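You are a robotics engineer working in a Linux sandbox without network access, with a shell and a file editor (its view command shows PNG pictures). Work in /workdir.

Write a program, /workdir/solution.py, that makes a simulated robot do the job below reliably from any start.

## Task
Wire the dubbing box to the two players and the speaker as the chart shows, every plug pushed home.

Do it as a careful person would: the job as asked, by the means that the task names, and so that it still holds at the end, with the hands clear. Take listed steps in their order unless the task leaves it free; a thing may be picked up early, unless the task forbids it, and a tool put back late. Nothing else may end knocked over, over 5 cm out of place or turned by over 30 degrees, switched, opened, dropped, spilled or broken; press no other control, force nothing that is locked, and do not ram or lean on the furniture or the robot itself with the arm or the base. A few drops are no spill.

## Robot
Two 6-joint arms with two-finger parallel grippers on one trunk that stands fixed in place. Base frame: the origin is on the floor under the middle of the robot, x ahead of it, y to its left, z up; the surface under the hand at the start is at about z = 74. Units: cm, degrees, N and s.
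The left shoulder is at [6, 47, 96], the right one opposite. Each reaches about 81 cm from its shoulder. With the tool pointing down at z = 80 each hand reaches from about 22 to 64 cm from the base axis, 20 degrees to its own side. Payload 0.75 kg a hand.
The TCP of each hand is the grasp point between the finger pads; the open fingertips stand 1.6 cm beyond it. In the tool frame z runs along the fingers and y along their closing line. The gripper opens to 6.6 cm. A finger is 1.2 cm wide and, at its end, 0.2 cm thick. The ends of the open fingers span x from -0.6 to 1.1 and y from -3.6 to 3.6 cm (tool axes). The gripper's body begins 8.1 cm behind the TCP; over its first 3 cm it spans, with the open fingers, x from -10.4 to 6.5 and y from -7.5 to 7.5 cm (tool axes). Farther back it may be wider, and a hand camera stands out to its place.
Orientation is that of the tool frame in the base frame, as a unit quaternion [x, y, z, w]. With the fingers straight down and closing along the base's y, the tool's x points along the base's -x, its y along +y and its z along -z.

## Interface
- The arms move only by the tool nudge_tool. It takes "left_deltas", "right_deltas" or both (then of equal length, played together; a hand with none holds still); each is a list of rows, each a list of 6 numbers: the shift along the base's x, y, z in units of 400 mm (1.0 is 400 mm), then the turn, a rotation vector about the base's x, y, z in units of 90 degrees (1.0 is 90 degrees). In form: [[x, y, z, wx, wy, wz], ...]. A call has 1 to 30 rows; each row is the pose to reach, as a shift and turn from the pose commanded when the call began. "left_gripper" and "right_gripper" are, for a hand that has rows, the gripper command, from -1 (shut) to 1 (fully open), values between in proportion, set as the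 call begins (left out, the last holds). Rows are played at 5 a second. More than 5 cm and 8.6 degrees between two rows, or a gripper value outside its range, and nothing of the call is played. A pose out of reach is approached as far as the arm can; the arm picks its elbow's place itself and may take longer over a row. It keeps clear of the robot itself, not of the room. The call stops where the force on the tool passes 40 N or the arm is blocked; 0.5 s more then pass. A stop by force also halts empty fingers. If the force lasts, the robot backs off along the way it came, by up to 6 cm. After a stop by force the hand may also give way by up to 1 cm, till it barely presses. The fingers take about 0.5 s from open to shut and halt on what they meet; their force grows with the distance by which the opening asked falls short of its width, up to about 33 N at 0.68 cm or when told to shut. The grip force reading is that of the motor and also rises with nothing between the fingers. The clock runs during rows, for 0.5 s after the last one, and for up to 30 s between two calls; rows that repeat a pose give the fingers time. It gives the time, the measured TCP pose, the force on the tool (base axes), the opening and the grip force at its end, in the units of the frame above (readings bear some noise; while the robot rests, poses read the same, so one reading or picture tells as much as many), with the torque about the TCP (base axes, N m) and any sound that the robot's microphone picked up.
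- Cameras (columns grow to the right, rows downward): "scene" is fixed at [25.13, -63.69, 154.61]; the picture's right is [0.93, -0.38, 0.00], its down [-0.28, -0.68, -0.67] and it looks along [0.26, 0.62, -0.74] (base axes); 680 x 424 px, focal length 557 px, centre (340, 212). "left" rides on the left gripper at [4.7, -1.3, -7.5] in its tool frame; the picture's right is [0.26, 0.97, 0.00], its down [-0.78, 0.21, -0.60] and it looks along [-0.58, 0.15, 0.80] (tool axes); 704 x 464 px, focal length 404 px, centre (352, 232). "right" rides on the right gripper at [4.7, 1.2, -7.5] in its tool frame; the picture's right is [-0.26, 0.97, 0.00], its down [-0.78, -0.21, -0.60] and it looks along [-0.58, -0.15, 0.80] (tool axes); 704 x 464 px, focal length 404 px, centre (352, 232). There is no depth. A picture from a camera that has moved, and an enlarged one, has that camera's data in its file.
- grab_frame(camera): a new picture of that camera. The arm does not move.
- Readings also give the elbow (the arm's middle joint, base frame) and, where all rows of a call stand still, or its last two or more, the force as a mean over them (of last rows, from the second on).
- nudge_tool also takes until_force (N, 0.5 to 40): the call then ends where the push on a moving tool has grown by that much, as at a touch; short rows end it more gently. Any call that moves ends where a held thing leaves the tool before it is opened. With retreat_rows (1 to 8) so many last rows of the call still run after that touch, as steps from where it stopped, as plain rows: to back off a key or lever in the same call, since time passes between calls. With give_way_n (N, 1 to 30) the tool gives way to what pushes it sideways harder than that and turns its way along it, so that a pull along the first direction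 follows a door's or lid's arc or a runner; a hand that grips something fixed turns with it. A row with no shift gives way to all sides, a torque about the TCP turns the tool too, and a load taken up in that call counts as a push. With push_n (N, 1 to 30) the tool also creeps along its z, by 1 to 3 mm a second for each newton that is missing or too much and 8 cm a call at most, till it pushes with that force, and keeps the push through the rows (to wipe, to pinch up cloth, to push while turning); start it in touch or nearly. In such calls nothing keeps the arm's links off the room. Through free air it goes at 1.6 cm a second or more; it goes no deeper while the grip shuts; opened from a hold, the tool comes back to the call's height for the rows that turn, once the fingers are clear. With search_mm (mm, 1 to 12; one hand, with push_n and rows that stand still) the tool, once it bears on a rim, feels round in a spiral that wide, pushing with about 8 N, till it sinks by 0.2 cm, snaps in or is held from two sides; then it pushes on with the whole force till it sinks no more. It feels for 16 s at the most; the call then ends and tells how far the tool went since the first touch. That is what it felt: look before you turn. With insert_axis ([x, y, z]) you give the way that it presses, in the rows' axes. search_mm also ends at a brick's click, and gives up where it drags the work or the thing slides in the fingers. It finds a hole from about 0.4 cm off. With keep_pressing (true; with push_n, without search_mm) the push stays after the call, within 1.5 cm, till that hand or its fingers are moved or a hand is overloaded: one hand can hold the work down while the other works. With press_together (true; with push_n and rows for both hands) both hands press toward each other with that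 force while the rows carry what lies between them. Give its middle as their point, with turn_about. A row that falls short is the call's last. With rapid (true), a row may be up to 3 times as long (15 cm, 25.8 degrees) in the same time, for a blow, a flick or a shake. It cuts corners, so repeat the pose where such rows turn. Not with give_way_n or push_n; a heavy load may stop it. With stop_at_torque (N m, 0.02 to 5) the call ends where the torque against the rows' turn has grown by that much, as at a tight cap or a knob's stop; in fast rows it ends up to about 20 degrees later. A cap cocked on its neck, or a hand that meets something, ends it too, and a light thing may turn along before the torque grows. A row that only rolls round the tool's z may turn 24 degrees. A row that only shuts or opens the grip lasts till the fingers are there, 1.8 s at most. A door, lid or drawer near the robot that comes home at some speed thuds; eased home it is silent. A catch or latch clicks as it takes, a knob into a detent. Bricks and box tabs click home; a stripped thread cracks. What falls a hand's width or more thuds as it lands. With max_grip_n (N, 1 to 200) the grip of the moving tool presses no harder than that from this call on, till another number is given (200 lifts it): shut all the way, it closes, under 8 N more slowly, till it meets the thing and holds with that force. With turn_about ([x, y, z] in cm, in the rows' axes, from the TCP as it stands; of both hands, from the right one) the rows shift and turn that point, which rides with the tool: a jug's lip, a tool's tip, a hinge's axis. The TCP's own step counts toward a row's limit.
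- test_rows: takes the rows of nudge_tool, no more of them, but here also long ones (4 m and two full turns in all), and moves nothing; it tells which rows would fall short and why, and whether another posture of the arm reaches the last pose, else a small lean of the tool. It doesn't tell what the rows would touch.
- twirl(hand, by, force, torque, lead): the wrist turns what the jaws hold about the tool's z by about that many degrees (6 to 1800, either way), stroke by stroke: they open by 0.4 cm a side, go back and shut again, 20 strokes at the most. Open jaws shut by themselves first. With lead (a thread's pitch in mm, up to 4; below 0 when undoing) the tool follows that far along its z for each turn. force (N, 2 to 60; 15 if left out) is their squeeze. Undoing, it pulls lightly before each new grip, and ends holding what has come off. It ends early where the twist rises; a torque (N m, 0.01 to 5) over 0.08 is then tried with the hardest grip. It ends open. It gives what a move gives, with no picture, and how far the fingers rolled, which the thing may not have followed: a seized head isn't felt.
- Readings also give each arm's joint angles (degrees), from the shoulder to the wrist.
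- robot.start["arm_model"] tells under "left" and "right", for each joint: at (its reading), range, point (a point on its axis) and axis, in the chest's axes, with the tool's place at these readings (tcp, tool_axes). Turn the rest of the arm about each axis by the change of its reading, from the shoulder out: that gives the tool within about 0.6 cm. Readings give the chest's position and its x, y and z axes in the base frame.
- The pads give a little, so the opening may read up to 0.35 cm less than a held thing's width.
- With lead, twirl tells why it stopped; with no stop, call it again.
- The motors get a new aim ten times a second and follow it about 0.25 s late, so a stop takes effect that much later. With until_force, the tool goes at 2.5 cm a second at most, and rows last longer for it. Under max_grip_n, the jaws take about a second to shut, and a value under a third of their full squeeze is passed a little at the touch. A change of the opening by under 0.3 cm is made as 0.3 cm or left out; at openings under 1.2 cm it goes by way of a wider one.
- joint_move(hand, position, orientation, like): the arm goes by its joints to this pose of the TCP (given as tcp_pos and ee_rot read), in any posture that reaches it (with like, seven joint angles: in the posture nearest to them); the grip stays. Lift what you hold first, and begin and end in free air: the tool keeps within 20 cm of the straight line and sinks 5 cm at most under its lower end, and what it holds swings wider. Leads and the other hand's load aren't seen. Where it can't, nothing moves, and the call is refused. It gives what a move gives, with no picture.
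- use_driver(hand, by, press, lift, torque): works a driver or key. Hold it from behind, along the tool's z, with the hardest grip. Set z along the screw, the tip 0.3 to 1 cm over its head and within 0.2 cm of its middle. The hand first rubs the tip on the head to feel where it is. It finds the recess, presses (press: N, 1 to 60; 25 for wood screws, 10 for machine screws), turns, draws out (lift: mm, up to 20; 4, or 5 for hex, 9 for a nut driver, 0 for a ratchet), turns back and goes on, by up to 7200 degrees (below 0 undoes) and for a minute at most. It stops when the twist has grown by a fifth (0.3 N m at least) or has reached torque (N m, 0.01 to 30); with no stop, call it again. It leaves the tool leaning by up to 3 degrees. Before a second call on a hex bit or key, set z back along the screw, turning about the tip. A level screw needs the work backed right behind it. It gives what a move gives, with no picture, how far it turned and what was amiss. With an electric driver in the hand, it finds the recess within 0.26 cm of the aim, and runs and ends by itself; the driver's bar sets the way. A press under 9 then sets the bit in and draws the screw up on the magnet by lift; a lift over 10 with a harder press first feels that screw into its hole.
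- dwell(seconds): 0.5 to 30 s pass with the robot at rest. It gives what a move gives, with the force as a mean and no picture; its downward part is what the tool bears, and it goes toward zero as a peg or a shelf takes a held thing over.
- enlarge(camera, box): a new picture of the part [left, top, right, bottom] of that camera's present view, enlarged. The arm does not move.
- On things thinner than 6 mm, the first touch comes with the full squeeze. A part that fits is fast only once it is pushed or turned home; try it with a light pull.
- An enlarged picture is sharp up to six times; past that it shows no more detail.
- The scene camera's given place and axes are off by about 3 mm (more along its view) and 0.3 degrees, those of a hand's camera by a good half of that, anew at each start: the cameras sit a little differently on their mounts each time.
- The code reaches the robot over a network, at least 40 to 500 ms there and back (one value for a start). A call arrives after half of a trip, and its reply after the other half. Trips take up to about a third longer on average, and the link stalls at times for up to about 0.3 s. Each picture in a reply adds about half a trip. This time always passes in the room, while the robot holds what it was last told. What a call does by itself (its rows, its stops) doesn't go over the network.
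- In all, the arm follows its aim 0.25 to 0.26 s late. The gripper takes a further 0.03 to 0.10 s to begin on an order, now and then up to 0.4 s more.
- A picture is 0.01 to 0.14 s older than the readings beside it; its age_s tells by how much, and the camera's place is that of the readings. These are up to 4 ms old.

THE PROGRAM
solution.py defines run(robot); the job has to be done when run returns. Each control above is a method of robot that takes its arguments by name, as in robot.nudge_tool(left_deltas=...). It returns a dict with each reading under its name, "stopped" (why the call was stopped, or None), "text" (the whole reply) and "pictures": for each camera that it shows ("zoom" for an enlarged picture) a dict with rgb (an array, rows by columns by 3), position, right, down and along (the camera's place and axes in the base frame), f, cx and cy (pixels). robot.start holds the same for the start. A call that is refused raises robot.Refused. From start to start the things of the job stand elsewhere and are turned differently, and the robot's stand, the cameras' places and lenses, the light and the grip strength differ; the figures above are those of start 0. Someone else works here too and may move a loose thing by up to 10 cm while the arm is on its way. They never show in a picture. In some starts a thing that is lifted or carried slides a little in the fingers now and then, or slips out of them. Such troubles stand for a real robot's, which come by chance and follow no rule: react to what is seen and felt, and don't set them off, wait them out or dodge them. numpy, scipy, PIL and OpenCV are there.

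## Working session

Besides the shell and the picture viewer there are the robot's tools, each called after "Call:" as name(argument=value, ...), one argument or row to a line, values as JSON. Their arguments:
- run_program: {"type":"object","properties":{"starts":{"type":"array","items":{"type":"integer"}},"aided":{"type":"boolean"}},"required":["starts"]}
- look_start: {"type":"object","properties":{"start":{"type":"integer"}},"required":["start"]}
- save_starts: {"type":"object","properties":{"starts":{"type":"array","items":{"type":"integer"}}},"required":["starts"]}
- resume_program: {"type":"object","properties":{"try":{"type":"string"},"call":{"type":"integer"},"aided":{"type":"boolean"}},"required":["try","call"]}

Start 0 reads:
clock: 0.0
left_tcp_pos: [37.63, 18.18, 101.11]
left_ee_rot: [0.002, 1.0, 0.006, -0.008]
left_force: [0.0, 0.1, 0.4]
left_torque: [0.01, -0.04, -0.03]
left_opening: 6.61
left_grasp_force: 0.1
left_joint angles: [42.3, 14.6, 0.0, 80.1, 0.1, 86.5, 42.1]
left_elbow: [15.8, 38.0, 123.5]
right_tcp_pos: [33.28, -11.77, 103.09]
right_ee_rot: [-0.002, 1.0, -0.008, -0.005]
right_force: [0.1, -0.7, 0.3]
right_torque: [-0.02, -0.01, -0.01]
right_opening: 6.61
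right_grasp_force: 0.1
right_joint angles: [52.3, 18.0, 0.0, 71.3, 0.0, 91.8, 52.1]
right_elbow: [15.1, -35.21, 122.7]
chest position: [-0.0, -0.01, 96.0]
chest axes: [[1.0, 0.0004, 0.0], [-0.0004, 1.0, 0.0], [0.0, 0.0, 1.0]]
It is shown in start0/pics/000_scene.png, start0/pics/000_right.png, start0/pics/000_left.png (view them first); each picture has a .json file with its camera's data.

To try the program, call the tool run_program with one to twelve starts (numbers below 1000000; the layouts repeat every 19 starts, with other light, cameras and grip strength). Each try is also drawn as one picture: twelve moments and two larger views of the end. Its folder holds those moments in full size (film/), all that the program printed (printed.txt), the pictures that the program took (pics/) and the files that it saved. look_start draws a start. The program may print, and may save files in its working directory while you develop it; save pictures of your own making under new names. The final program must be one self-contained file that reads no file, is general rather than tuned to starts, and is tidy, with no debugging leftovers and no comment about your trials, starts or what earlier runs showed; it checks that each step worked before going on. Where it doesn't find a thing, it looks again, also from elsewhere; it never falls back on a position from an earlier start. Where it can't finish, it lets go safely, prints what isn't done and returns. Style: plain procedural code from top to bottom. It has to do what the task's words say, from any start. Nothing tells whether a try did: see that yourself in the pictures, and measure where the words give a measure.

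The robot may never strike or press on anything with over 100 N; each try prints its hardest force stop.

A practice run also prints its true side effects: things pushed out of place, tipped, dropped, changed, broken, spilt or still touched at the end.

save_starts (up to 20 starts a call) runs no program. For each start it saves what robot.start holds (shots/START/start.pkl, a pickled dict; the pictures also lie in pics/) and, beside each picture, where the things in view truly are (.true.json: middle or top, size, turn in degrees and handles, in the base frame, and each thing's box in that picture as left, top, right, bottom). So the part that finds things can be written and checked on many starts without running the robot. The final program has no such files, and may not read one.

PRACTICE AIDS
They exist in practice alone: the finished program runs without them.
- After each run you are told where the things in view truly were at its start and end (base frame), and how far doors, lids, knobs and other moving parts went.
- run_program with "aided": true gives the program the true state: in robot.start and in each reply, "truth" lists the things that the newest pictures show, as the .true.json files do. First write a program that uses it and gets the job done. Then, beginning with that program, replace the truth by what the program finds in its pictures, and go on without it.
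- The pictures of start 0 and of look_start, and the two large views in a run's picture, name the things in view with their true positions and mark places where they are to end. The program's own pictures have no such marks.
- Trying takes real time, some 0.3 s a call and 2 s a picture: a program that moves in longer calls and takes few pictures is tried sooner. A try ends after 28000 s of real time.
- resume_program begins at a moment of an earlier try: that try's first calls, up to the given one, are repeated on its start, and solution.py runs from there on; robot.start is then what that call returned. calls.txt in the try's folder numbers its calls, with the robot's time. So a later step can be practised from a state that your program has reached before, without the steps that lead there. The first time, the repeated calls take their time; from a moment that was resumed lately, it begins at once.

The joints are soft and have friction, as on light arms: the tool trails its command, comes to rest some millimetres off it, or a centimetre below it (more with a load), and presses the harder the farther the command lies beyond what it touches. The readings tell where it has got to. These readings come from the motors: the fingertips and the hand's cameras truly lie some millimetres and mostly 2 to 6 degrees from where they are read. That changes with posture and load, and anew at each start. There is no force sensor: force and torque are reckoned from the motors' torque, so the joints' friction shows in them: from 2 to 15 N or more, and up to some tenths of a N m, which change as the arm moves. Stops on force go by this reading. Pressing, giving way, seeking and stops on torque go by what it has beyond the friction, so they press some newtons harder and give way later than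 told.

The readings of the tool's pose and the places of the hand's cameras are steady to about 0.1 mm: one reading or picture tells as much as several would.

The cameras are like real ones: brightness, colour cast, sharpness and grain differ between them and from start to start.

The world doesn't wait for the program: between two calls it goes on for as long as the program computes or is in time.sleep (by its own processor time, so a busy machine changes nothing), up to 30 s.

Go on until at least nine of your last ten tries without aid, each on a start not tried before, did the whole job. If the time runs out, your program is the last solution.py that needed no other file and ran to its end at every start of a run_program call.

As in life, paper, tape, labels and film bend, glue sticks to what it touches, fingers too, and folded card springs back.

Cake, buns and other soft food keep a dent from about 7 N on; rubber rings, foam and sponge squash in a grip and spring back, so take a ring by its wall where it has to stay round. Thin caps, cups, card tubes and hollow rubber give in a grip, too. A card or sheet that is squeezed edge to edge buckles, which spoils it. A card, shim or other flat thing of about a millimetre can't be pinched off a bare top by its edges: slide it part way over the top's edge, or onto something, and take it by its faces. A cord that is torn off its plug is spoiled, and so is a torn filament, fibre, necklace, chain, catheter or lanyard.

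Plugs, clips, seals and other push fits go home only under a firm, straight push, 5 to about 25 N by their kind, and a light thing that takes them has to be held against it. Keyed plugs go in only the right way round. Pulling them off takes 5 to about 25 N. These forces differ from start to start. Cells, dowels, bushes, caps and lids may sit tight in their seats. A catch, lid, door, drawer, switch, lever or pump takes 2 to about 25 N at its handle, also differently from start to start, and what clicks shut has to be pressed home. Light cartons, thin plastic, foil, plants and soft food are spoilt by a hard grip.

```bash
cd /workdir; ls -laR . | head -50; nproc; free -g; python3 -c "import cv2, scipy, numpy; print(cv2.__version__, scipy.__version__, numpy.__version__)"; cat start0/pics/*.json
```

```text
.:
total 16
drwxr-xr-x  4 agent agent 4096 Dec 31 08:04 .
drwxr-xr-x 22 root  root  4096 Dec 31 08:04 ..
drwxr-xr-x  2 agent agent 4096 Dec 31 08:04 pics
drwxr-xr-x  3 agent agent 4096 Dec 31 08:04 start0

./pics:
total 8
drwxr-xr-x 2 agent agent 4096 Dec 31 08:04 .
drwxr-xr-x 4 agent agent 4096 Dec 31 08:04 ..

./start0:
total 12
drwxr-xr-x 3 agent agent 4096 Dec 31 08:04 .
drwxr-xr-x 4 agent agent 4096 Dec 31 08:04 ..
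drwxr-xr-x 2 agent agent 4096 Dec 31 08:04 pics

./start0/pics:
total 1240
drwxr-xr-x 2 agent agent   4096 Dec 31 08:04 .
drwxr-xr-x 3 agent agent   4096 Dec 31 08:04 ..
-rw-r--r-- 1 agent agent    195 Jan  1  1970 000_left.json
-rw-r--r-- 1 agent agent 437923 Jan  1  1970 000_left.png
-rw-r--r-- 1 agent agent    197 Jan  1  1970 000_right.json
-rw-r--r-- 1 agent agent 351673 Jan  1  1970 000_right.png
-rw-r--r-- 1 agent agent    196 Jan  1  1970 000_scene.json
-rw-r--r-- 1 agent agent 457811 Jan  1  1970 000_scene.png
2
               total        used        free      shared  buff/cache   available
Mem:               3           0           3           0           0           3
Swap:              0           0           0
4.12.0 1.16.1 2.3.5
{"position": [33.05, 16.88, 108.77], "right": [-0.2523, 0.9675, 0.0168], "down": [0.7856, 0.1947, 0.5874], "along": [0.565, 0.1614, -0.8092], "f": 404.4, "cx": 352.0, "cy": 232.0, "age_s": 0.031}{"position": [28.68, -10.47, 110.77], "right": [0.2534, 0.9671, -0.0173], "down": [0.7823, -0.1944, 0.5917], "along": [0.569, -0.1635, -0.806], "f": 404.4, "cx": 352.0, "cy": 232.0, "age_s": 0.034}{"position": [25.13, -63.69, 154.61], "right": [0.9257, -0.3783, 0.0], "down": [-0.2792, -0.6831, -0.6748], "along": [0.2553, 0.6247, -0.738], "f": 556.6, "cx": 340.0, "cy": 212.0, "age_s": 0.046}
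```

View /workdir/start0/pics/000_scene.png

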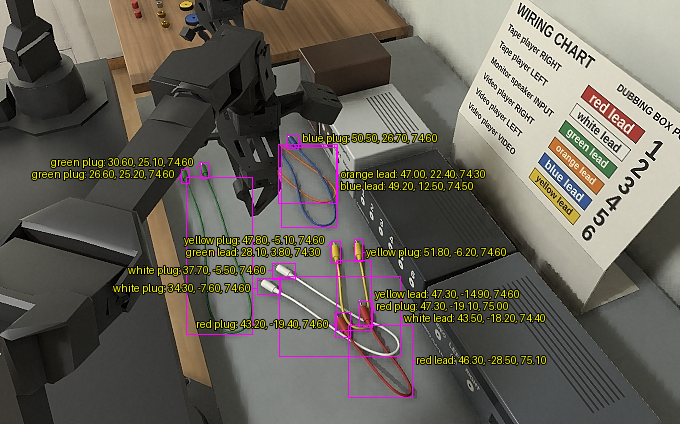

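View /workdir/start0/pics/000_right.png

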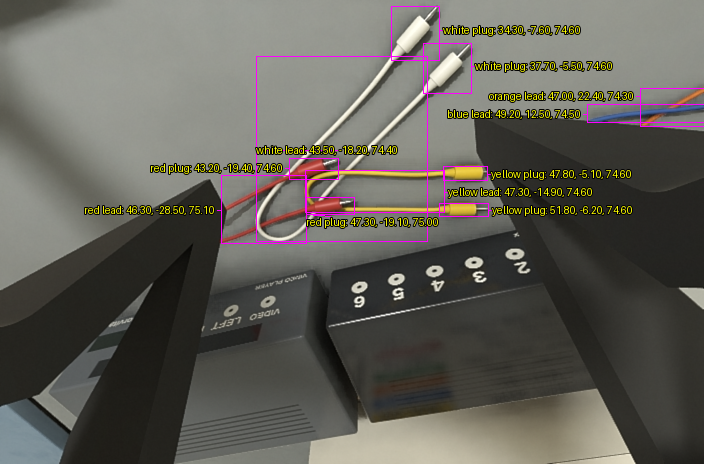

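View /workdir/start0/pics/000_left.png

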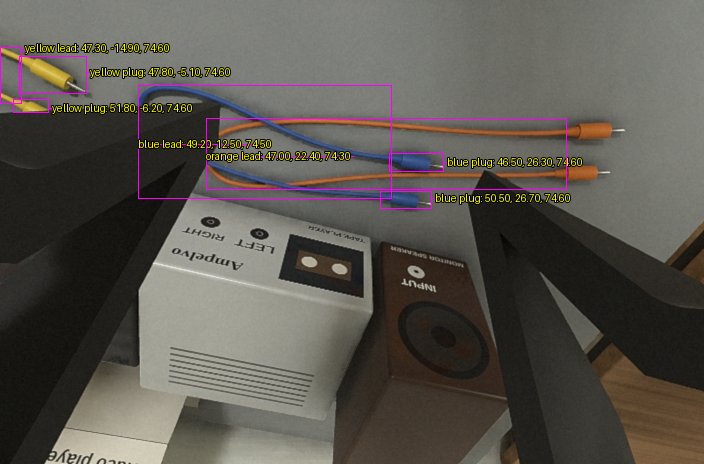

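Call:
save_starts(
  starts=[0,1,2,3,4,5,6,7,8,9,10,11,12,13,14,15,16,17,18,19],
)

```text
shots/0: start.pkl, pics/000_scene.true.json, pics/000_right.true.json, pics/000_left.true.json
shots/1: start.pkl, pics/000_scene.true.json, pics/000_right.true.json, pics/000_left.true.json
shots/2: start.pkl, pics/000_scene.true.json, pics/000_right.true.json, pics/000_left.true.json
shots/3: start.pkl, pics/000_scene.true.json, pics/000_right.true.json, pics/000_left.true.json
shots/4: start.pkl, pics/000_scene.true.json, pics/000_right.true.json, pics/000_left.true.json
shots/5: start.pkl, pics/000_scene.true.json, pics/000_right.true.json, pics/000_left.true.json
shots/6: start.pkl, pics/000_scene.true.json, pics/000_right.true.json, pics/000_left.true.json
shots/7: start.pkl, pics/000_scene.true.json, pics/000_right.true.json, pics/000_left.true.json
shots/8: start.pkl, pics/000_scene.true.json, pics/000_right.true.json, pics/000_left.true.json
shots/9: start.pkl, pics/000_scene.true.json, pics/000_right.true.json, pics/000_left.true.json
shots/10: start.pkl, pics/000_scene.true.json, pics/000_right.true.json, pics/000_left.true.json
shots/11: start.pkl, pics/000_scene.true.json, pics/000_right.true.json, pics/000_left.true.json
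shots/12: start.pkl, pics/000_scene.true.json, pics/000_right.true.json, pics/000_left.true.json
shots/13: start.pkl, pics/000_scene.true.json, pics/000_right.true.json, pics/000_left.true.json
shots/14: start.pkl, pics/000_scene.true.json, pics/000_right.true.json, pics/000_left.true.json
shots/15: start.pkl, pics/000_scene.true.json, pics/000_right.true.json, pics/000_left.true.json
shots/16: start.pkl, pics/000_scene.true.json, pics/000_right.true.json, pics/000_left.true.json
shots/17: start.pkl, pics/000_scene.true.json, pics/000_right.true.json, pics/000_left.true.json
shots/18: start.pkl, pics/000_scene.true.json, pics/000_right.true.json, pics/000_left.true.json
shots/19: start.pkl, pics/000_scene.true.json, pics/000_right.true.json, pics/000_left.true.json
```

```bash
cd /workdir; ls -la . shots shots/0 pics | head -80
```

```text
.:
total 20
drwxr-xr-x  5 agent agent 4096 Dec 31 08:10 .
drwxr-xr-x 22 root  root  4096 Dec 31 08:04 ..
drwxr-xr-x  2 agent agent 4096 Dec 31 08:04 pics
drwxr-xr-x 22 agent agent 4096 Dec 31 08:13 shots
drwxr-xr-x  3 agent agent 4096 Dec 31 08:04 start0

pics:
total 8
drwxr-xr-x 2 agent agent 4096 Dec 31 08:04 .
drwxr-xr-x 5 agent agent 4096 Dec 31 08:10 ..

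shots:
total 88
drwxr-xr-x 22 agent agent 4096 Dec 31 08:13 .
drwxr-xr-x  5 agent agent 4096 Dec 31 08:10 ..
drwxr-xr-x  3 agent agent 4096 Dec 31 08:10 0
drwxr-xr-x  3 agent agent 4096 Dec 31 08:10 1
drwxr-xr-x  3 agent agent 4096 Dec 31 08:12 10
drwxr-xr-x  3 agent agent 4096 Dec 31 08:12 11
drwxr-xr-x  3 agent agent 4096 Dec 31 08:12 12
drwxr-xr-x  3 agent agent 4096 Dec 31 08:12 13
drwxr-xr-x  3 agent agent 4096 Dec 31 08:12 14
drwxr-xr-x  3 agent agent 4096 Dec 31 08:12 15
drwxr-xr-x  3 agent agent 4096 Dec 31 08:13 16
drwxr-xr-x  3 agent agent 4096 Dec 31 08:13 17
drwxr-xr-x  3 agent agent 4096 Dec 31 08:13 18
drwxr-xr-x  3 agent agent 4096 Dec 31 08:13 19
drwxr-xr-x  3 agent agent 4096 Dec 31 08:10 2
drwxr-xr-x  3 agent agent 4096 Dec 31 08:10 3
drwxr-xr-x  3 agent agent 4096 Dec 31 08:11 4
drwxr-xr-x  3 agent agent 4096 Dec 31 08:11 5
drwxr-xr-x  3 agent agent 4096 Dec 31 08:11 6
drwxr-xr-x  3 agent agent 4096 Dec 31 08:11 7
drwxr-xr-x  3 agent agent 4096 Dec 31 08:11 8
drwxr-xr-x  3 agent agent 4096 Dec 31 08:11 9

shots/0:
total 2776
drwxr-xr-x  3 agent agent    4096 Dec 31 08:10 .
drwxr-xr-x 22 agent agent    4096 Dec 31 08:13 ..
drwxr-xr-x  2 agent agent    4096 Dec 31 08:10 pics
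-rw-r--r--  1 agent agent 2829516 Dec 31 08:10 start.pkl
```

```bash
cd /workdir; mkdir -p view; python3 -c "
import pickle, numpy as np, cv2
for g in range(5):
    ims=[]
    for s in range(g*4,g*4+4):
        d=pickle.load(open(f'shots/{s}/start.pkl','rb'))
        im=np.ascontiguousarray(d['pictures']['scene']['rgb'][:,:,::-1])
        cv2.putText(im,str(s),(5,25),0,1,(0,255,255),2)
        ims.append(im)
    cv2.imwrite(f'view/sc{g}.png',np.vstack([np.hstack(ims[:2]),np.hstack(ims[2:])]))
"
```

```text
(no output)
```

View /workdir/view/sc0.png

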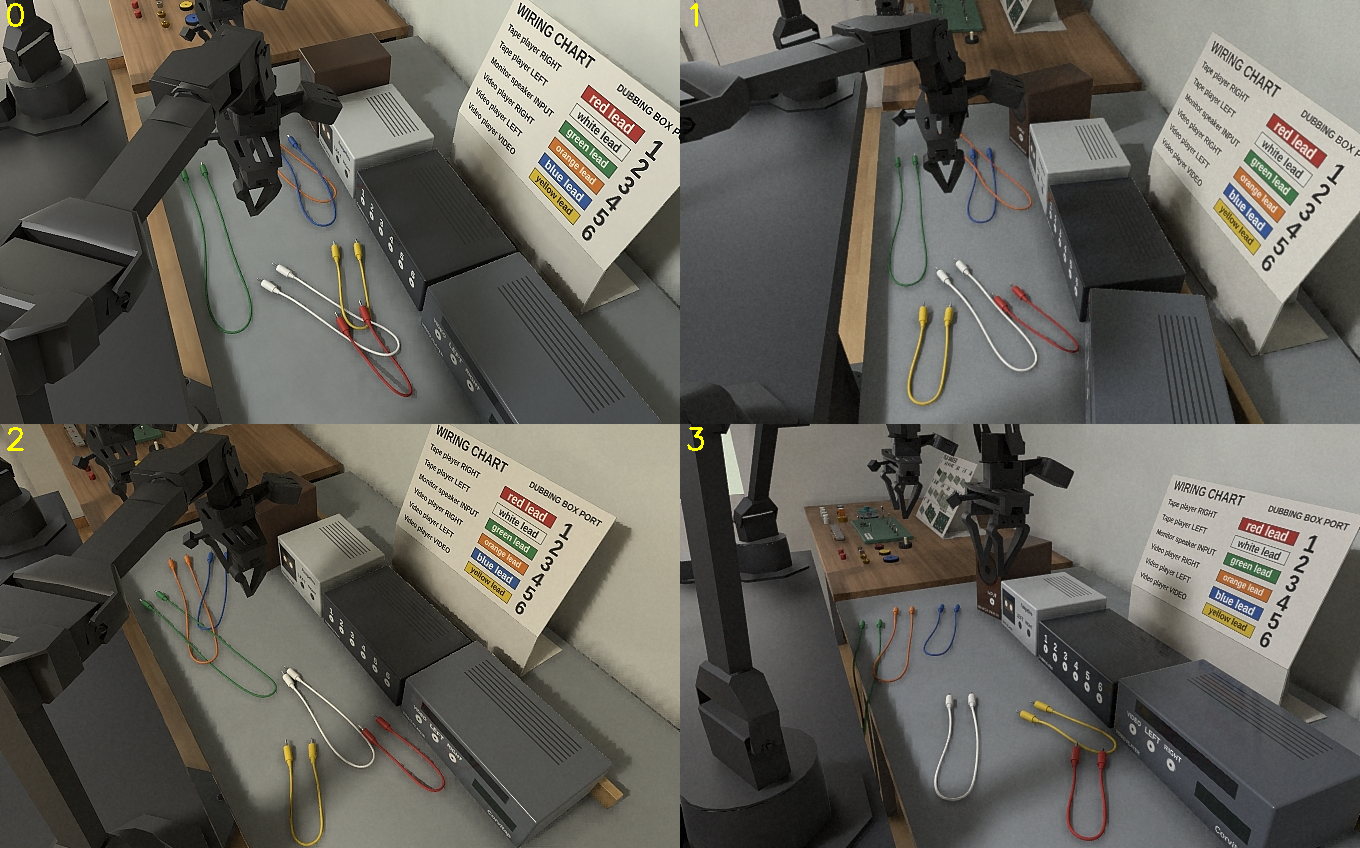

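View /workdir/view/sc1.png

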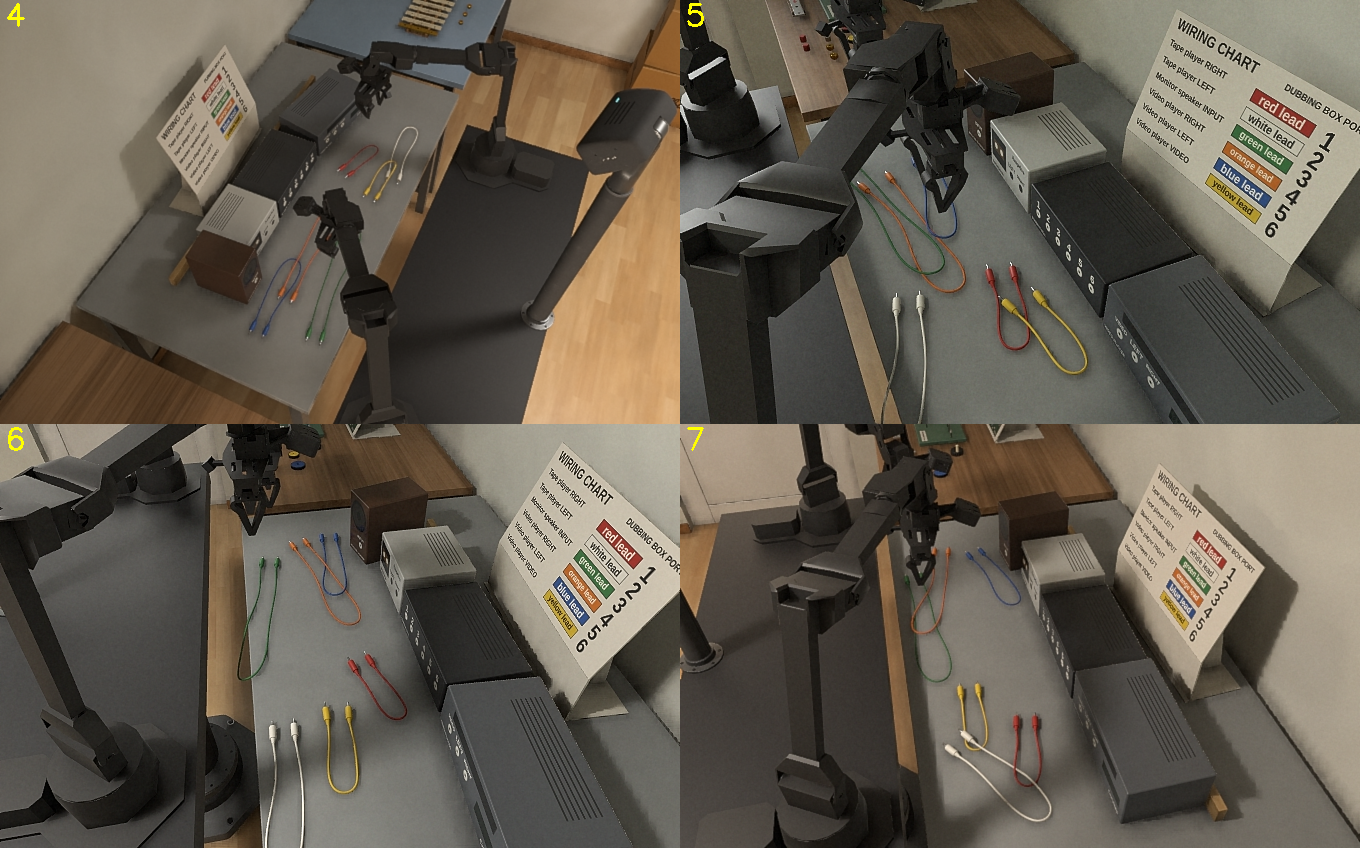

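View /workdir/view/sc2.png

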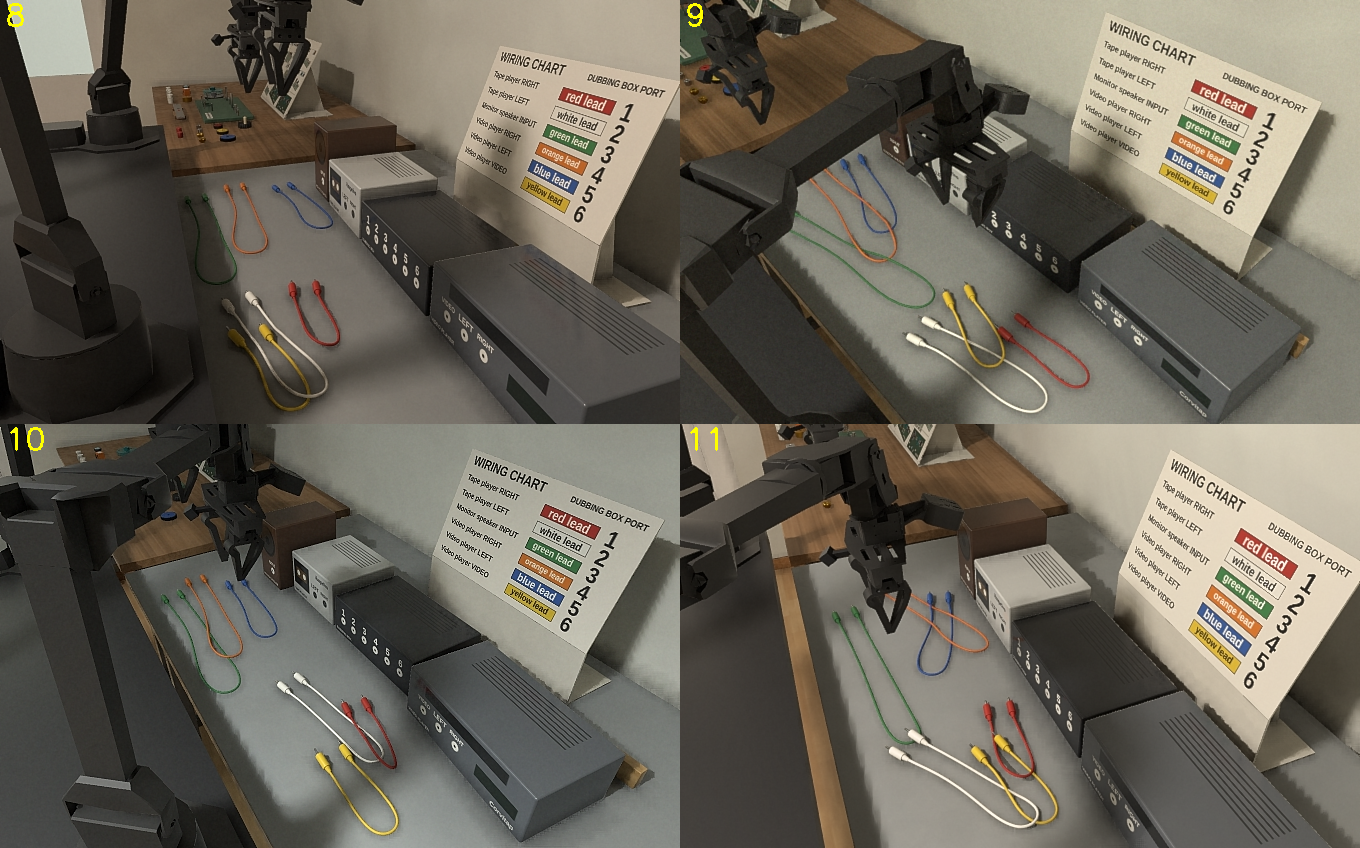

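View /workdir/view/sc3.png

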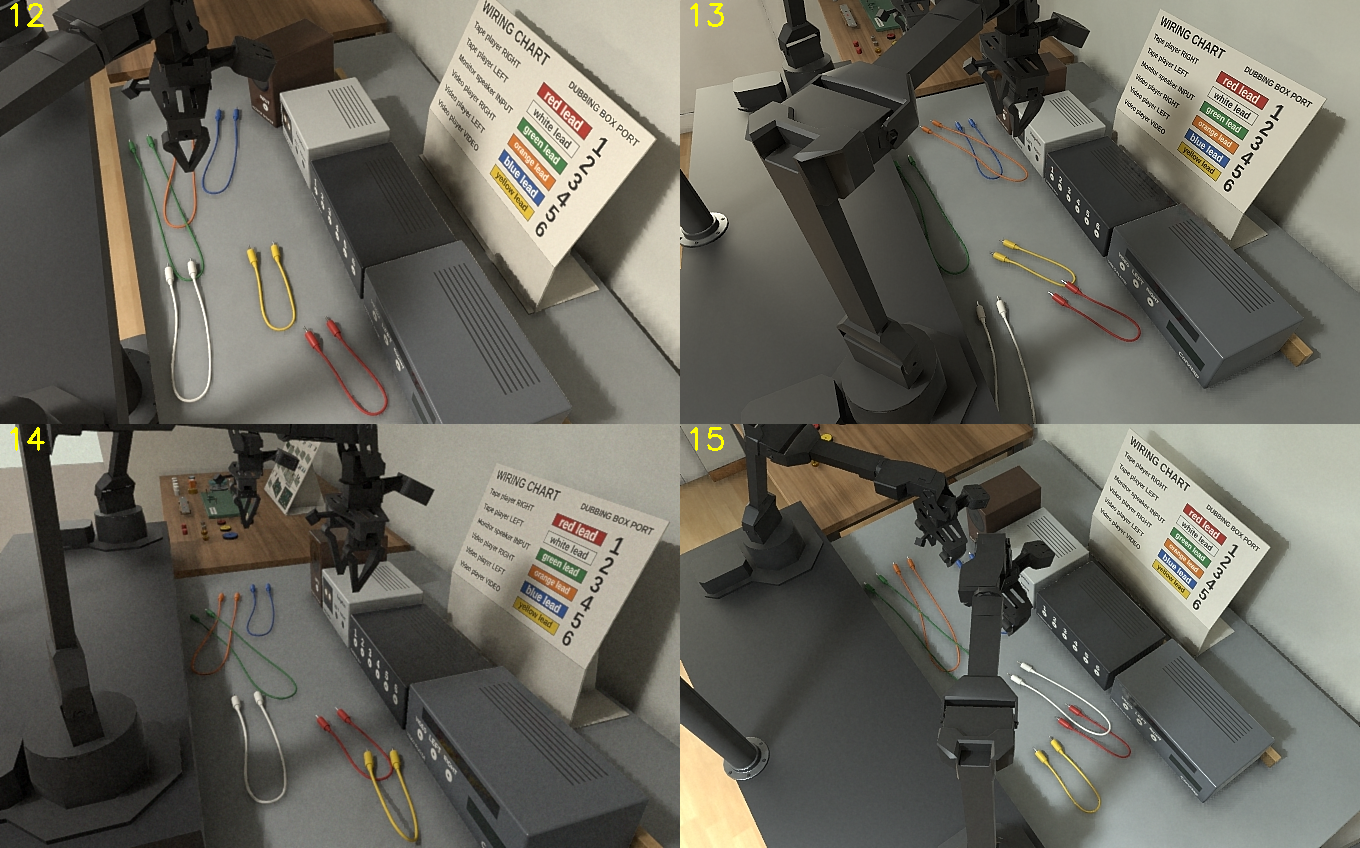

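View /workdir/view/sc4.png

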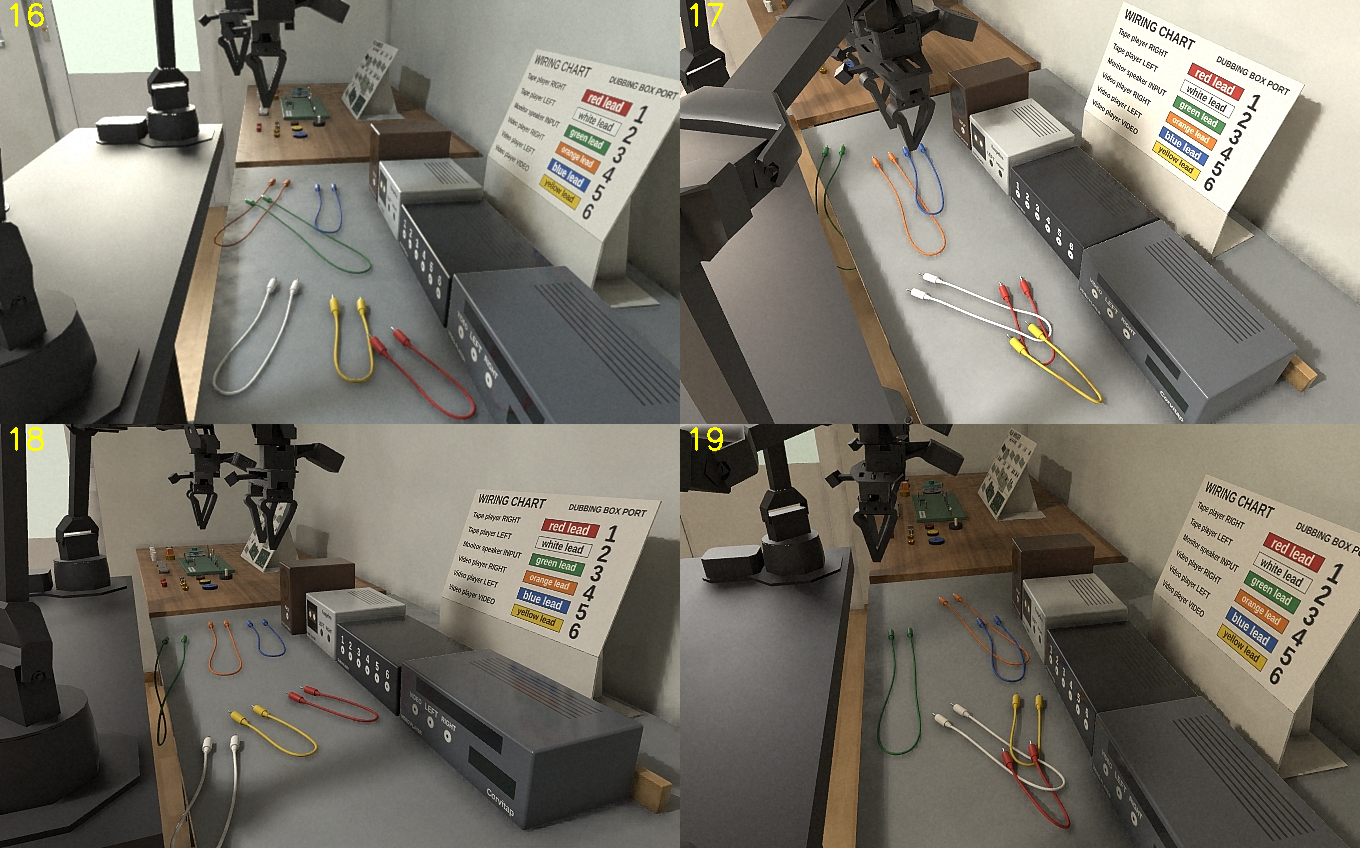

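```bash
cd /workdir
cat > solution.py <<'E'
import time, os, pickle
import numpy as np
def run(robot):
    print(os.getcwd(), os.listdir('.'), [m for m in dir(robot) if not m.startswith('_')])
    print(robot.start.get('truth'))
    t=time.time()
    n=6
    r=robot.nudge_tool(right_deltas=[[0,-25/40*(i+1)/n,5/40*(i+1)/n,0,0,0] for i in range(n)], left_deltas=[[0,15/40*(i+1)/n,5/40*(i+1)/n,0,0,0] for i in range(n)])
    print('nudge',time.time()-t, r.keys(), type(r['pictures']), list(r['pictures'].keys())); print(r['text'])
    t=time.time()
    r=robot.dwell(seconds=1)
    print('dwell',time.time()-t); print(r['text'])
    for c in ['scene','left','right']:
        t=time.time()
        r=robot.grab_frame(camera=c)
        print('grab',time.time()-t, r.keys(), list(r['pictures'].keys())); print(r['text'])
    for box in [[280,60,393,130],[300,110,413,180],[330,170,490,310],[390,290,560,420],[250,250,363,320],[440,0,680,260]]:
        t=time.time()
        r=robot.enlarge(camera='scene',box=box)
        p=r['pictures']['zoom']
        print('enl',time.time()-t,{k:(v if k!='rgb' else v.shape) for k,v in p.items()}); print(r['text'])
    t=time.time()
    r=robot.test_rows(right_deltas=[[0.5,0.9,-0.7,0,0,0]])
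    print('test',time.time()-t); print(r)
E
```

```text
(no output)
```

Call:
run_program(
  starts=[0],
  aided=true,
)

```text
start 0: the program ran to its end; ended at 12 s after 12 calls; force stops 0; side effects: none; picture: runs/002_start0/film.png
truly, at the start (base frame, cm): green lead middle [28.1, 3.8, 74.3]; green plug middle [26.6, 25.2, 74.6], turned 0.0 degrees; green plug middle [30.6, 25.1, 74.6], turned 0.0 degrees; white lead middle [43.5, -18.2, 74.4]; white plug middle [34.3, -7.6, 74.6], turned 33.0 degrees; white plug middle [37.7, -5.5, 74.6], turned 32.0 degrees; red lead middle [46.3, -28.5, 75.1]; red plug middle [43.2, -19.4, 74.6], turned 2.0 degrees; red plug middle [47.3, -19.1, 75.0], turned 42.0 degrees; yellow lead middle [47.3, -14.9, 74.6]; yellow plug middle [47.8, -5.1, 74.6], turned -15.0 degrees; yellow plug middle [51.8, -6.2, 74.6], turned -15.0 degrees; blue lead middle [49.2, 12.5, 74.5]; blue plug middle [46.5, 26.3, 74.6], turned 7.0 degrees; blue plug middle [50.5, 26.7, 74.6], turned 7.0 degrees; orange lead middle [47.0, 22.4, 74.3]
truly, at the end (base frame, cm): green lead middle [28.1, 3.8, 74.3]; white lead middle [43.5, -18.2, 74.4]; white plug middle [34.3, -7.6, 74.6], turned 33.0 degrees; red lead middle [46.3, -28.5, 75.1]; red plug middle [43.2, -19.4, 74.6], turned 2.0 degrees; red plug middle [47.3, -19.1, 75.0], turned 42.0 degrees; yellow lead middle [47.3, -14.9, 74.6]; yellow plug middle [47.8, -5.1, 74.6], turned -15.0 degrees; yellow plug middle [51.8, -6.2, 74.6], turned -15.0 degrees; blue lead middle [49.2, 12.5, 74.5]; blue plug middle [46.5, 26.3, 74.6], turned 7.0 degrees; blue plug middle [50.5, 26.7, 74.6], turned 7.0 degrees; orange lead middle [47.0, 22.4, 74.3]; orange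 plug middle [39.3, 39.9, 74.6], turned 19.0 degrees; orange plug middle [43.1, 41.2, 74.6], turned 19.0 degrees; monitor speaker middle [64.5, 31.0, 82.5], turned -90.0 degrees
; short by 7.9 cm and 0.0 degrees; no clear posture reaches the last pose from here; it does with the tool turned by [21.0, -21.0, 0.0] degrees about the base axes)', 'truth': [{'name': 'green lead', 'centre': [28.1, 3.8, 74.3], 'corners': [[25.0, -13.1, 74.2], [29.0, -13.4, 74.2], [30.5, 22.9, 74.6], [26.5, 22.9, 74.6]], 'top_z': 74.7}, {'name': 'white lead', 'centre': [43.5, -18.2, 74.4], 'corners': [[35.5, -9.5, 74.6], [47.8, -27.3, 74.8], [50.4, -25.8, 74.3], [38.9, -7.5, 74.6]], 'top_z': 74.8}, {'name': 'white plug', 'centre': [34.3, -7.6, 74.6], 'size': [1.3, 1.3, 5.0], 'yaw': 33.0, 'tilt': 90, 'foot_top_z': [73.9, 75.4]}, {'name': 'red lead', 'centre': [46.3, -28.5, 75.1], 'corners': [[43.3, -21.7, 74.7], [46.4, -34.4, 76.2], [48.4, -33.9, 74.6], [47.2, -21.4, 74.9]], 'top_z': 76.7}, {'name': 'red plug', 'centre': [43.2, -19.4, 74.6], 'size': [1.3, 1.3, 5.0], 'yaw': 2.0, 'tilt': 90, 'foot_top_z': [73.9, 75.4]}, {'name': 'red plug', 'centre': [47.3, -19.1, 75.0], 'size': [1.3, 1.3, 5.0], 'yaw': 42.0, 'tilt': 92, 'foot_top_z': [74.3, 75.7]}, {'name': 'yellow lead', 'centre': [47.3, -14.9, 74.6], 'corners': [[44.5, -20.2, 74.6], [47.3, -20.9, 74.2], [51.1, -8.4, 74.6], [47.2, -7.2, 74.6]], 'top_z': 74.9}, {'name': 'yellow plug', 'centre': [47.8, -5.1, 74.6], 'size': [1.3, 1.3, 5.0], 'yaw': -15.0, 'tilt': 90, 'foot_top_z': [73.8, 75.5]}, {'name': 'yellow plug', 'centre': [51.8, -6.2, 74.6], 'size': [1.3, 1.3, 5.0], 'yaw': -15.0, 'tilt': 90, 'foot_top_z': [73.8, 75.5]}, {'name': 'blue lead', 'centre': [49.2, 12.5, 74.5], 'corners': [[46.9, 2.4, 74.5], [50.4, 2.3, 74.2], [50.7, 24.5, 74.6], [46.7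, 24.1, 74.6]], 'top_z': 74.7}, {'name': 'blue plug', 'centre': [46.5, 26.3, 74.6], 'size': [1.3, 1.3, 5.0], 'yaw': 7.0, 'tilt': 90, 'foot_top_z': [73.9, 75.4]}, {'name': 'blue plug', 'centre': [50.5, 26.7, 74.6], 'size': [1.3, 1.3, 5.0], 'yaw': 7.0, 'tilt': 90, 'foot_top_z': [73.9, 75.4]}, {'name': 'orange lead', 'centre': [47.0, 22.4, 74.3], 'corners': [[40.0, 37.8, 74.6], [50.0, 7.8, 74.2], [53.4, 8.7, 74.2], [43.8, 39.1, 74.6]], 'top_z': 74.7}, {'name': 'orange plug', 'centre': [39.3, 39.9, 74.6], 'size': [1.3, 1.3, 5.0], 'yaw': 19.0, 'tilt': 90, 'foot_top_z': [73.9, 75.4]}, {'name': 'orange plug', 'centre': [43.1, 41.2, 74.6], 'size': [1.3, 1.3, 5.0], 'yaw': 19.0, 'tilt': 90, 'foot_top_z': [73.9, 75.4]}, {'name': 'monitor speaker', 'centre': [64.5, 31.0, 82.5], 'size': [10.0, 17.0, 17.0], 'yaw': -90.0, 'tilt': 0, 'foot_top_z': [74.0, 91.0]}], 'pictures': {}}
```

```bash
cd /workdir; ls -R runs/002_start0 | head -70; cut -c1-600 runs/002_start0/printed.txt; cat runs/002_start0/calls.txt | cut -c1-200
```

```text
runs/002_start0:
calls.txt
film
film.png
pics
printed.txt
solution.py

runs/002_start0/film:
00_0s.png
01_0s.png
02_5s.png
03_5s.png
04_5s.png
05_5s.png
06_11s.png
07_11s.png
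08_11s.png
09_11s.png
10_12s.png
11_12s.png

runs/002_start0/pics:
000_left.json
000_left.png
000_right.json
000_right.png
000_scene.json
000_scene.png
003_scene.json
003_scene.png
004_left.json
004_left.png
005_right.json
005_right.png
006_zoom.json
006_zoom.png
007_zoom.json
007_zoom.png
008_zoom.json
008_zoom.png
009_zoom.json
009_zoom.png
010_zoom.json
010_zoom.png
012_zoom.json
012_zoom.png
/workdir/runs/002_start0 ['.link', 'solution.py', 'printed.txt', 'pics'] ['Refused', 'start']
[{'name': 'green lead', 'centre': [28.1, 3.8, 74.3], 'corners': [[25.0, -13.1, 74.2], [29.0, -13.4, 74.2], [30.5, 22.9, 74.6], [26.5, 22.9, 74.6]], 'top_z': 74.7}, {'name': 'green plug', 'centre': [26.6, 25.2, 74.6], 'size': [1.3, 1.3, 5.0], 'yaw': 0.0, 'tilt': 90, 'foot_top_z': [73.9, 75.4]}, {'name': 'green plug', 'centre': [30.6, 25.1, 74.6], 'size': [1.3, 1.3, 5.0], 'yaw': 0.0, 'tilt': 90, 'foot_top_z': [73.9, 75.4]}, {'name': 'white lead', 'centre': [43.5, -18.2, 74.4], 'corners': [[35.5, -9.5, 74.6], [47.8, -27.3, 74.8], [50.4, -25.8, 74.3], [38.9, -7.5, 74.6]], 'top_z': 74.8}, {'name': 
nudge 1.877946138381958 dict_keys(['stopped', 'text', 'clock', 'left_tcp_pos', 'left_ee_rot', 'left_force', 'left_torque', 'left_opening', 'left_grasp_force', 'left_joint angles', 'left_elbow', 'right_tcp_pos', 'right_ee_rot', 'right_force', 'right_torque', 'right_opening', 'right_grasp_force', 'right_joint angles', 'right_elbow', "left joints allow a turn about the tool's z of", "right joints allow a turn about the tool's z of", 'chest position', 'chest axes', 'truth', 'pictures']) <class 'dict'> []
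clock: 2.1
left_tcp_pos: [37.82, 32.85, 106.1]
left_ee_rot: [0.0, 1.0, 0.003, -0.009]
left_force: [6.2, -4.4, 2.5]
left_torque: [-0.07, -0.08, 0.1]
left_opening: 6.61
left_grasp_force: 0.2
left_joint angles: [24.0, -1.4, 0.0, 91.6, 0.1, 90.9, 23.9]
left_elbow: [10.79, 44.89, 126.1]
right_tcp_pos: [33.54, -36.47, 108.22]
right_ee_rot: [-0.001, 1.0, -0.003, -0.005]
right_force: [5.5, 3.2, 3.4]
right_torque: [0.0, -0.16, -0.07]
right_opening: 6.61
right_grasp_force: 0.2
right_joint angles: [21.0, -11.7, 0.0, 98.6, -0.1, 93.8, 20.8]
right_elbow: [5.8, -47.1, 126.6]
left joints allow a turn about the tool's z of: [190.0, -150.0]
right joints allow a turn about the tool's z of: [150.0, -190.0]
chest position: [-0.0, -0.01, 96.0]
chest axes: [[1.0, 0.0, 0.0], [0.0, 1.0, 0.0], [0.0, 0.0, 1.0]]
dwell 1.6761810779571533
clock: 4.1
left_tcp_pos: [37.77, 32.89, 106.11]
left_ee_rot: [0.001, 1.0, 0.003, -0.009]
left_force: [6.6, -3.5, 1.2]
left_mean force: [6.91, -3.8, 1.78]
left_torque: [-0.03, -0.08, 0.09]
left_opening: 6.61
left_grasp_force: 0.0
left_joint angles: [23.9, -1.5, 0.0, 91.7, 0.1, 91.0, 23.8]
left_elbow: [10.7, 44.9, 126.1]
right_tcp_pos: [33.48, -36.47, 108.19]
right_ee_rot: [-0.002, 1.0, -0.003, -0.006]
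right_force: [6.1, 3.2, 2.2]
right_mean force: [5.97, 3.23, 2.36]
right_torque: [-0.04, -0.12, -0.12]
right_opening: 6.61
right_grasp_force: 0.0
right_joint angles: [21.0, -11.8, 0.0, 98.7, -0.1, 93.8, 20.7]
right_elbow: [5.7, -47.11, 126.59]
chest position: [-0.0, -0.01, 96.0]
chest axes: [[1.0, 0.0, 0.0], [0.0, 1.0, 0.0], [0.0, 0.0, 1.0]]
grab 1.0940883159637451 dict_keys(['stopped', 'text', 'taken', 'truth', 'pictures']) ['scene']
taken
grab 1.1727070808410645 dict_keys(['stopped', 'text', 'taken', 'truth', 'pictures']) ['left']
taken
grab 1.2040019035339355 dict_keys(['stopped', 'text', 'taken', 'truth', 'pictures']) ['right']
taken
enl 1.3459522724151611 {'position': array([ 25.13, -63.69, 154.61]), 'right': array([ 0.9257, -0.3783,  0.    ]), 'down': array([-0.2792, -0.6831, -0.6748]), 'along': array([ 0.2553,  0.6247, -0.738 ]), 'f': 3349.2, 'cx': 361.1, 'cy': 916.1, 'age_s': 0.054, 'rgb': (424, 680, 3)}
6.02 times; it has an f, cx and cy of its own
enl 1.243035078048706 {'position': array([ 25.13, -63.69, 154.61]), 'right': array([ 0.9257, -0.3783,  0.    ]), 'down': array([-0.2792, -0.6831, -0.6748]), 'along': array([ 0.2553,  0.6247, -0.738 ]), 'f': 3349.2, 'cx': 240.7, 'cy': 615.2, 'age_s': 0.043, 'rgb': (424, 680, 3)}
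6.02 times; it has an f, cx and cy of its own
enl 1.2296910285949707 {'position': array([ 25.13, -63.69, 154.61]), 'right': array([ 0.9257, -0.3783,  0.    ]), 'down': array([-0.2792, -0.6831, -0.6748]), 'along': array([ 0.2553,  0.6247, -0.738 ]), 'f': 1685.6, 'cx': 128.0, 'cy': 127.2, 'age_s': 0.03, 'rgb': (424, 680, 3)}
3.03 times; it has an f, cx and cy of its own
enl 1.3084955215454102 {'position': array([ 25.13, -63.69, 154.61]), 'right': array([ 0.9257, -0.3783,  0.    ]), 'down': array([-0.2792, -0.6831, -0.6748]), 'along': array([ 0.2553,  0.6247, -0.738 ]), 'f': 1815.2, 'cx': -100.3, 'cy': -254.4, 'age_s': 0.04, 'rgb': (424, 680, 3)}
3.26 times; it has an f, cx and cy of its own
enl 1.1317059993743896 {'position': array([ 25.13, -63.69, 154.61]), 'right': array([ 0.9257, -0.3783,  0.    ]), 'down': array([-0.2792, -0.6831, -0.6748]), 'along': array([ 0.2553,  0.6247, -0.738 ]), 'f': 3349.2, 'cx': 541.6, 'cy': -227.3, 'age_s': 0.036, 'rgb': (424, 680, 3)}
6.02 times; it has an f, cx and cy of its own
enl 1.2882575988769531 {'position': array([ 25.13, -63.69, 154.61]), 'right': array([ 0.9257, -0.3783,  0.    ]), 'down': array([-0.2792, -0.6831, -0.6748]), 'along': array([ 0.2553,  0.6247, -0.738 ]), 'f': 907.6, 'cx': 125.5, 'cy': 345.7, 'age_s': 0.023, 'rgb': (424, 680, 3)}
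1.63 times; it has an f, cx and cy of its own
test 0.7426896095275879
{'stopped': None, 'text': 'right hand would fall short: row 1 (row 1: joint 2 at its end (1 is at the shoulder); short by 7.9 cm and 0.0 degrees; no clear posture reaches the last pose from here; it does with the tool turned by [21.0, -21.0, 0.0] degrees about the base axes)', 'right hand would fall short': 'row 1 (row 1: joint 2 at its end (1 is at the shoulder); short by 7.9 cm and 0.0 degrees; no clear posture reaches the last pose from here; it does with the tool turned by [21.0, -21.0, 0.0] degrees about the base axes)', 'truth': [{'name': 'green lead', 'centre': [28.1, 3.8, 74.3], 'corne
1 2.1 s nudge_tool
2 4.1 s dwell
3 4.7 s grab_frame
4 5.5 s grab_frame
5 6.2 s grab_frame
6 7.1 s enlarge
7 7.9 s enlarge
8 8.7 s enlarge
9 9.6 s enlarge
10 10.6 s enlarge
11 11.4 s enlarge
12 12.2 s test_rows
```

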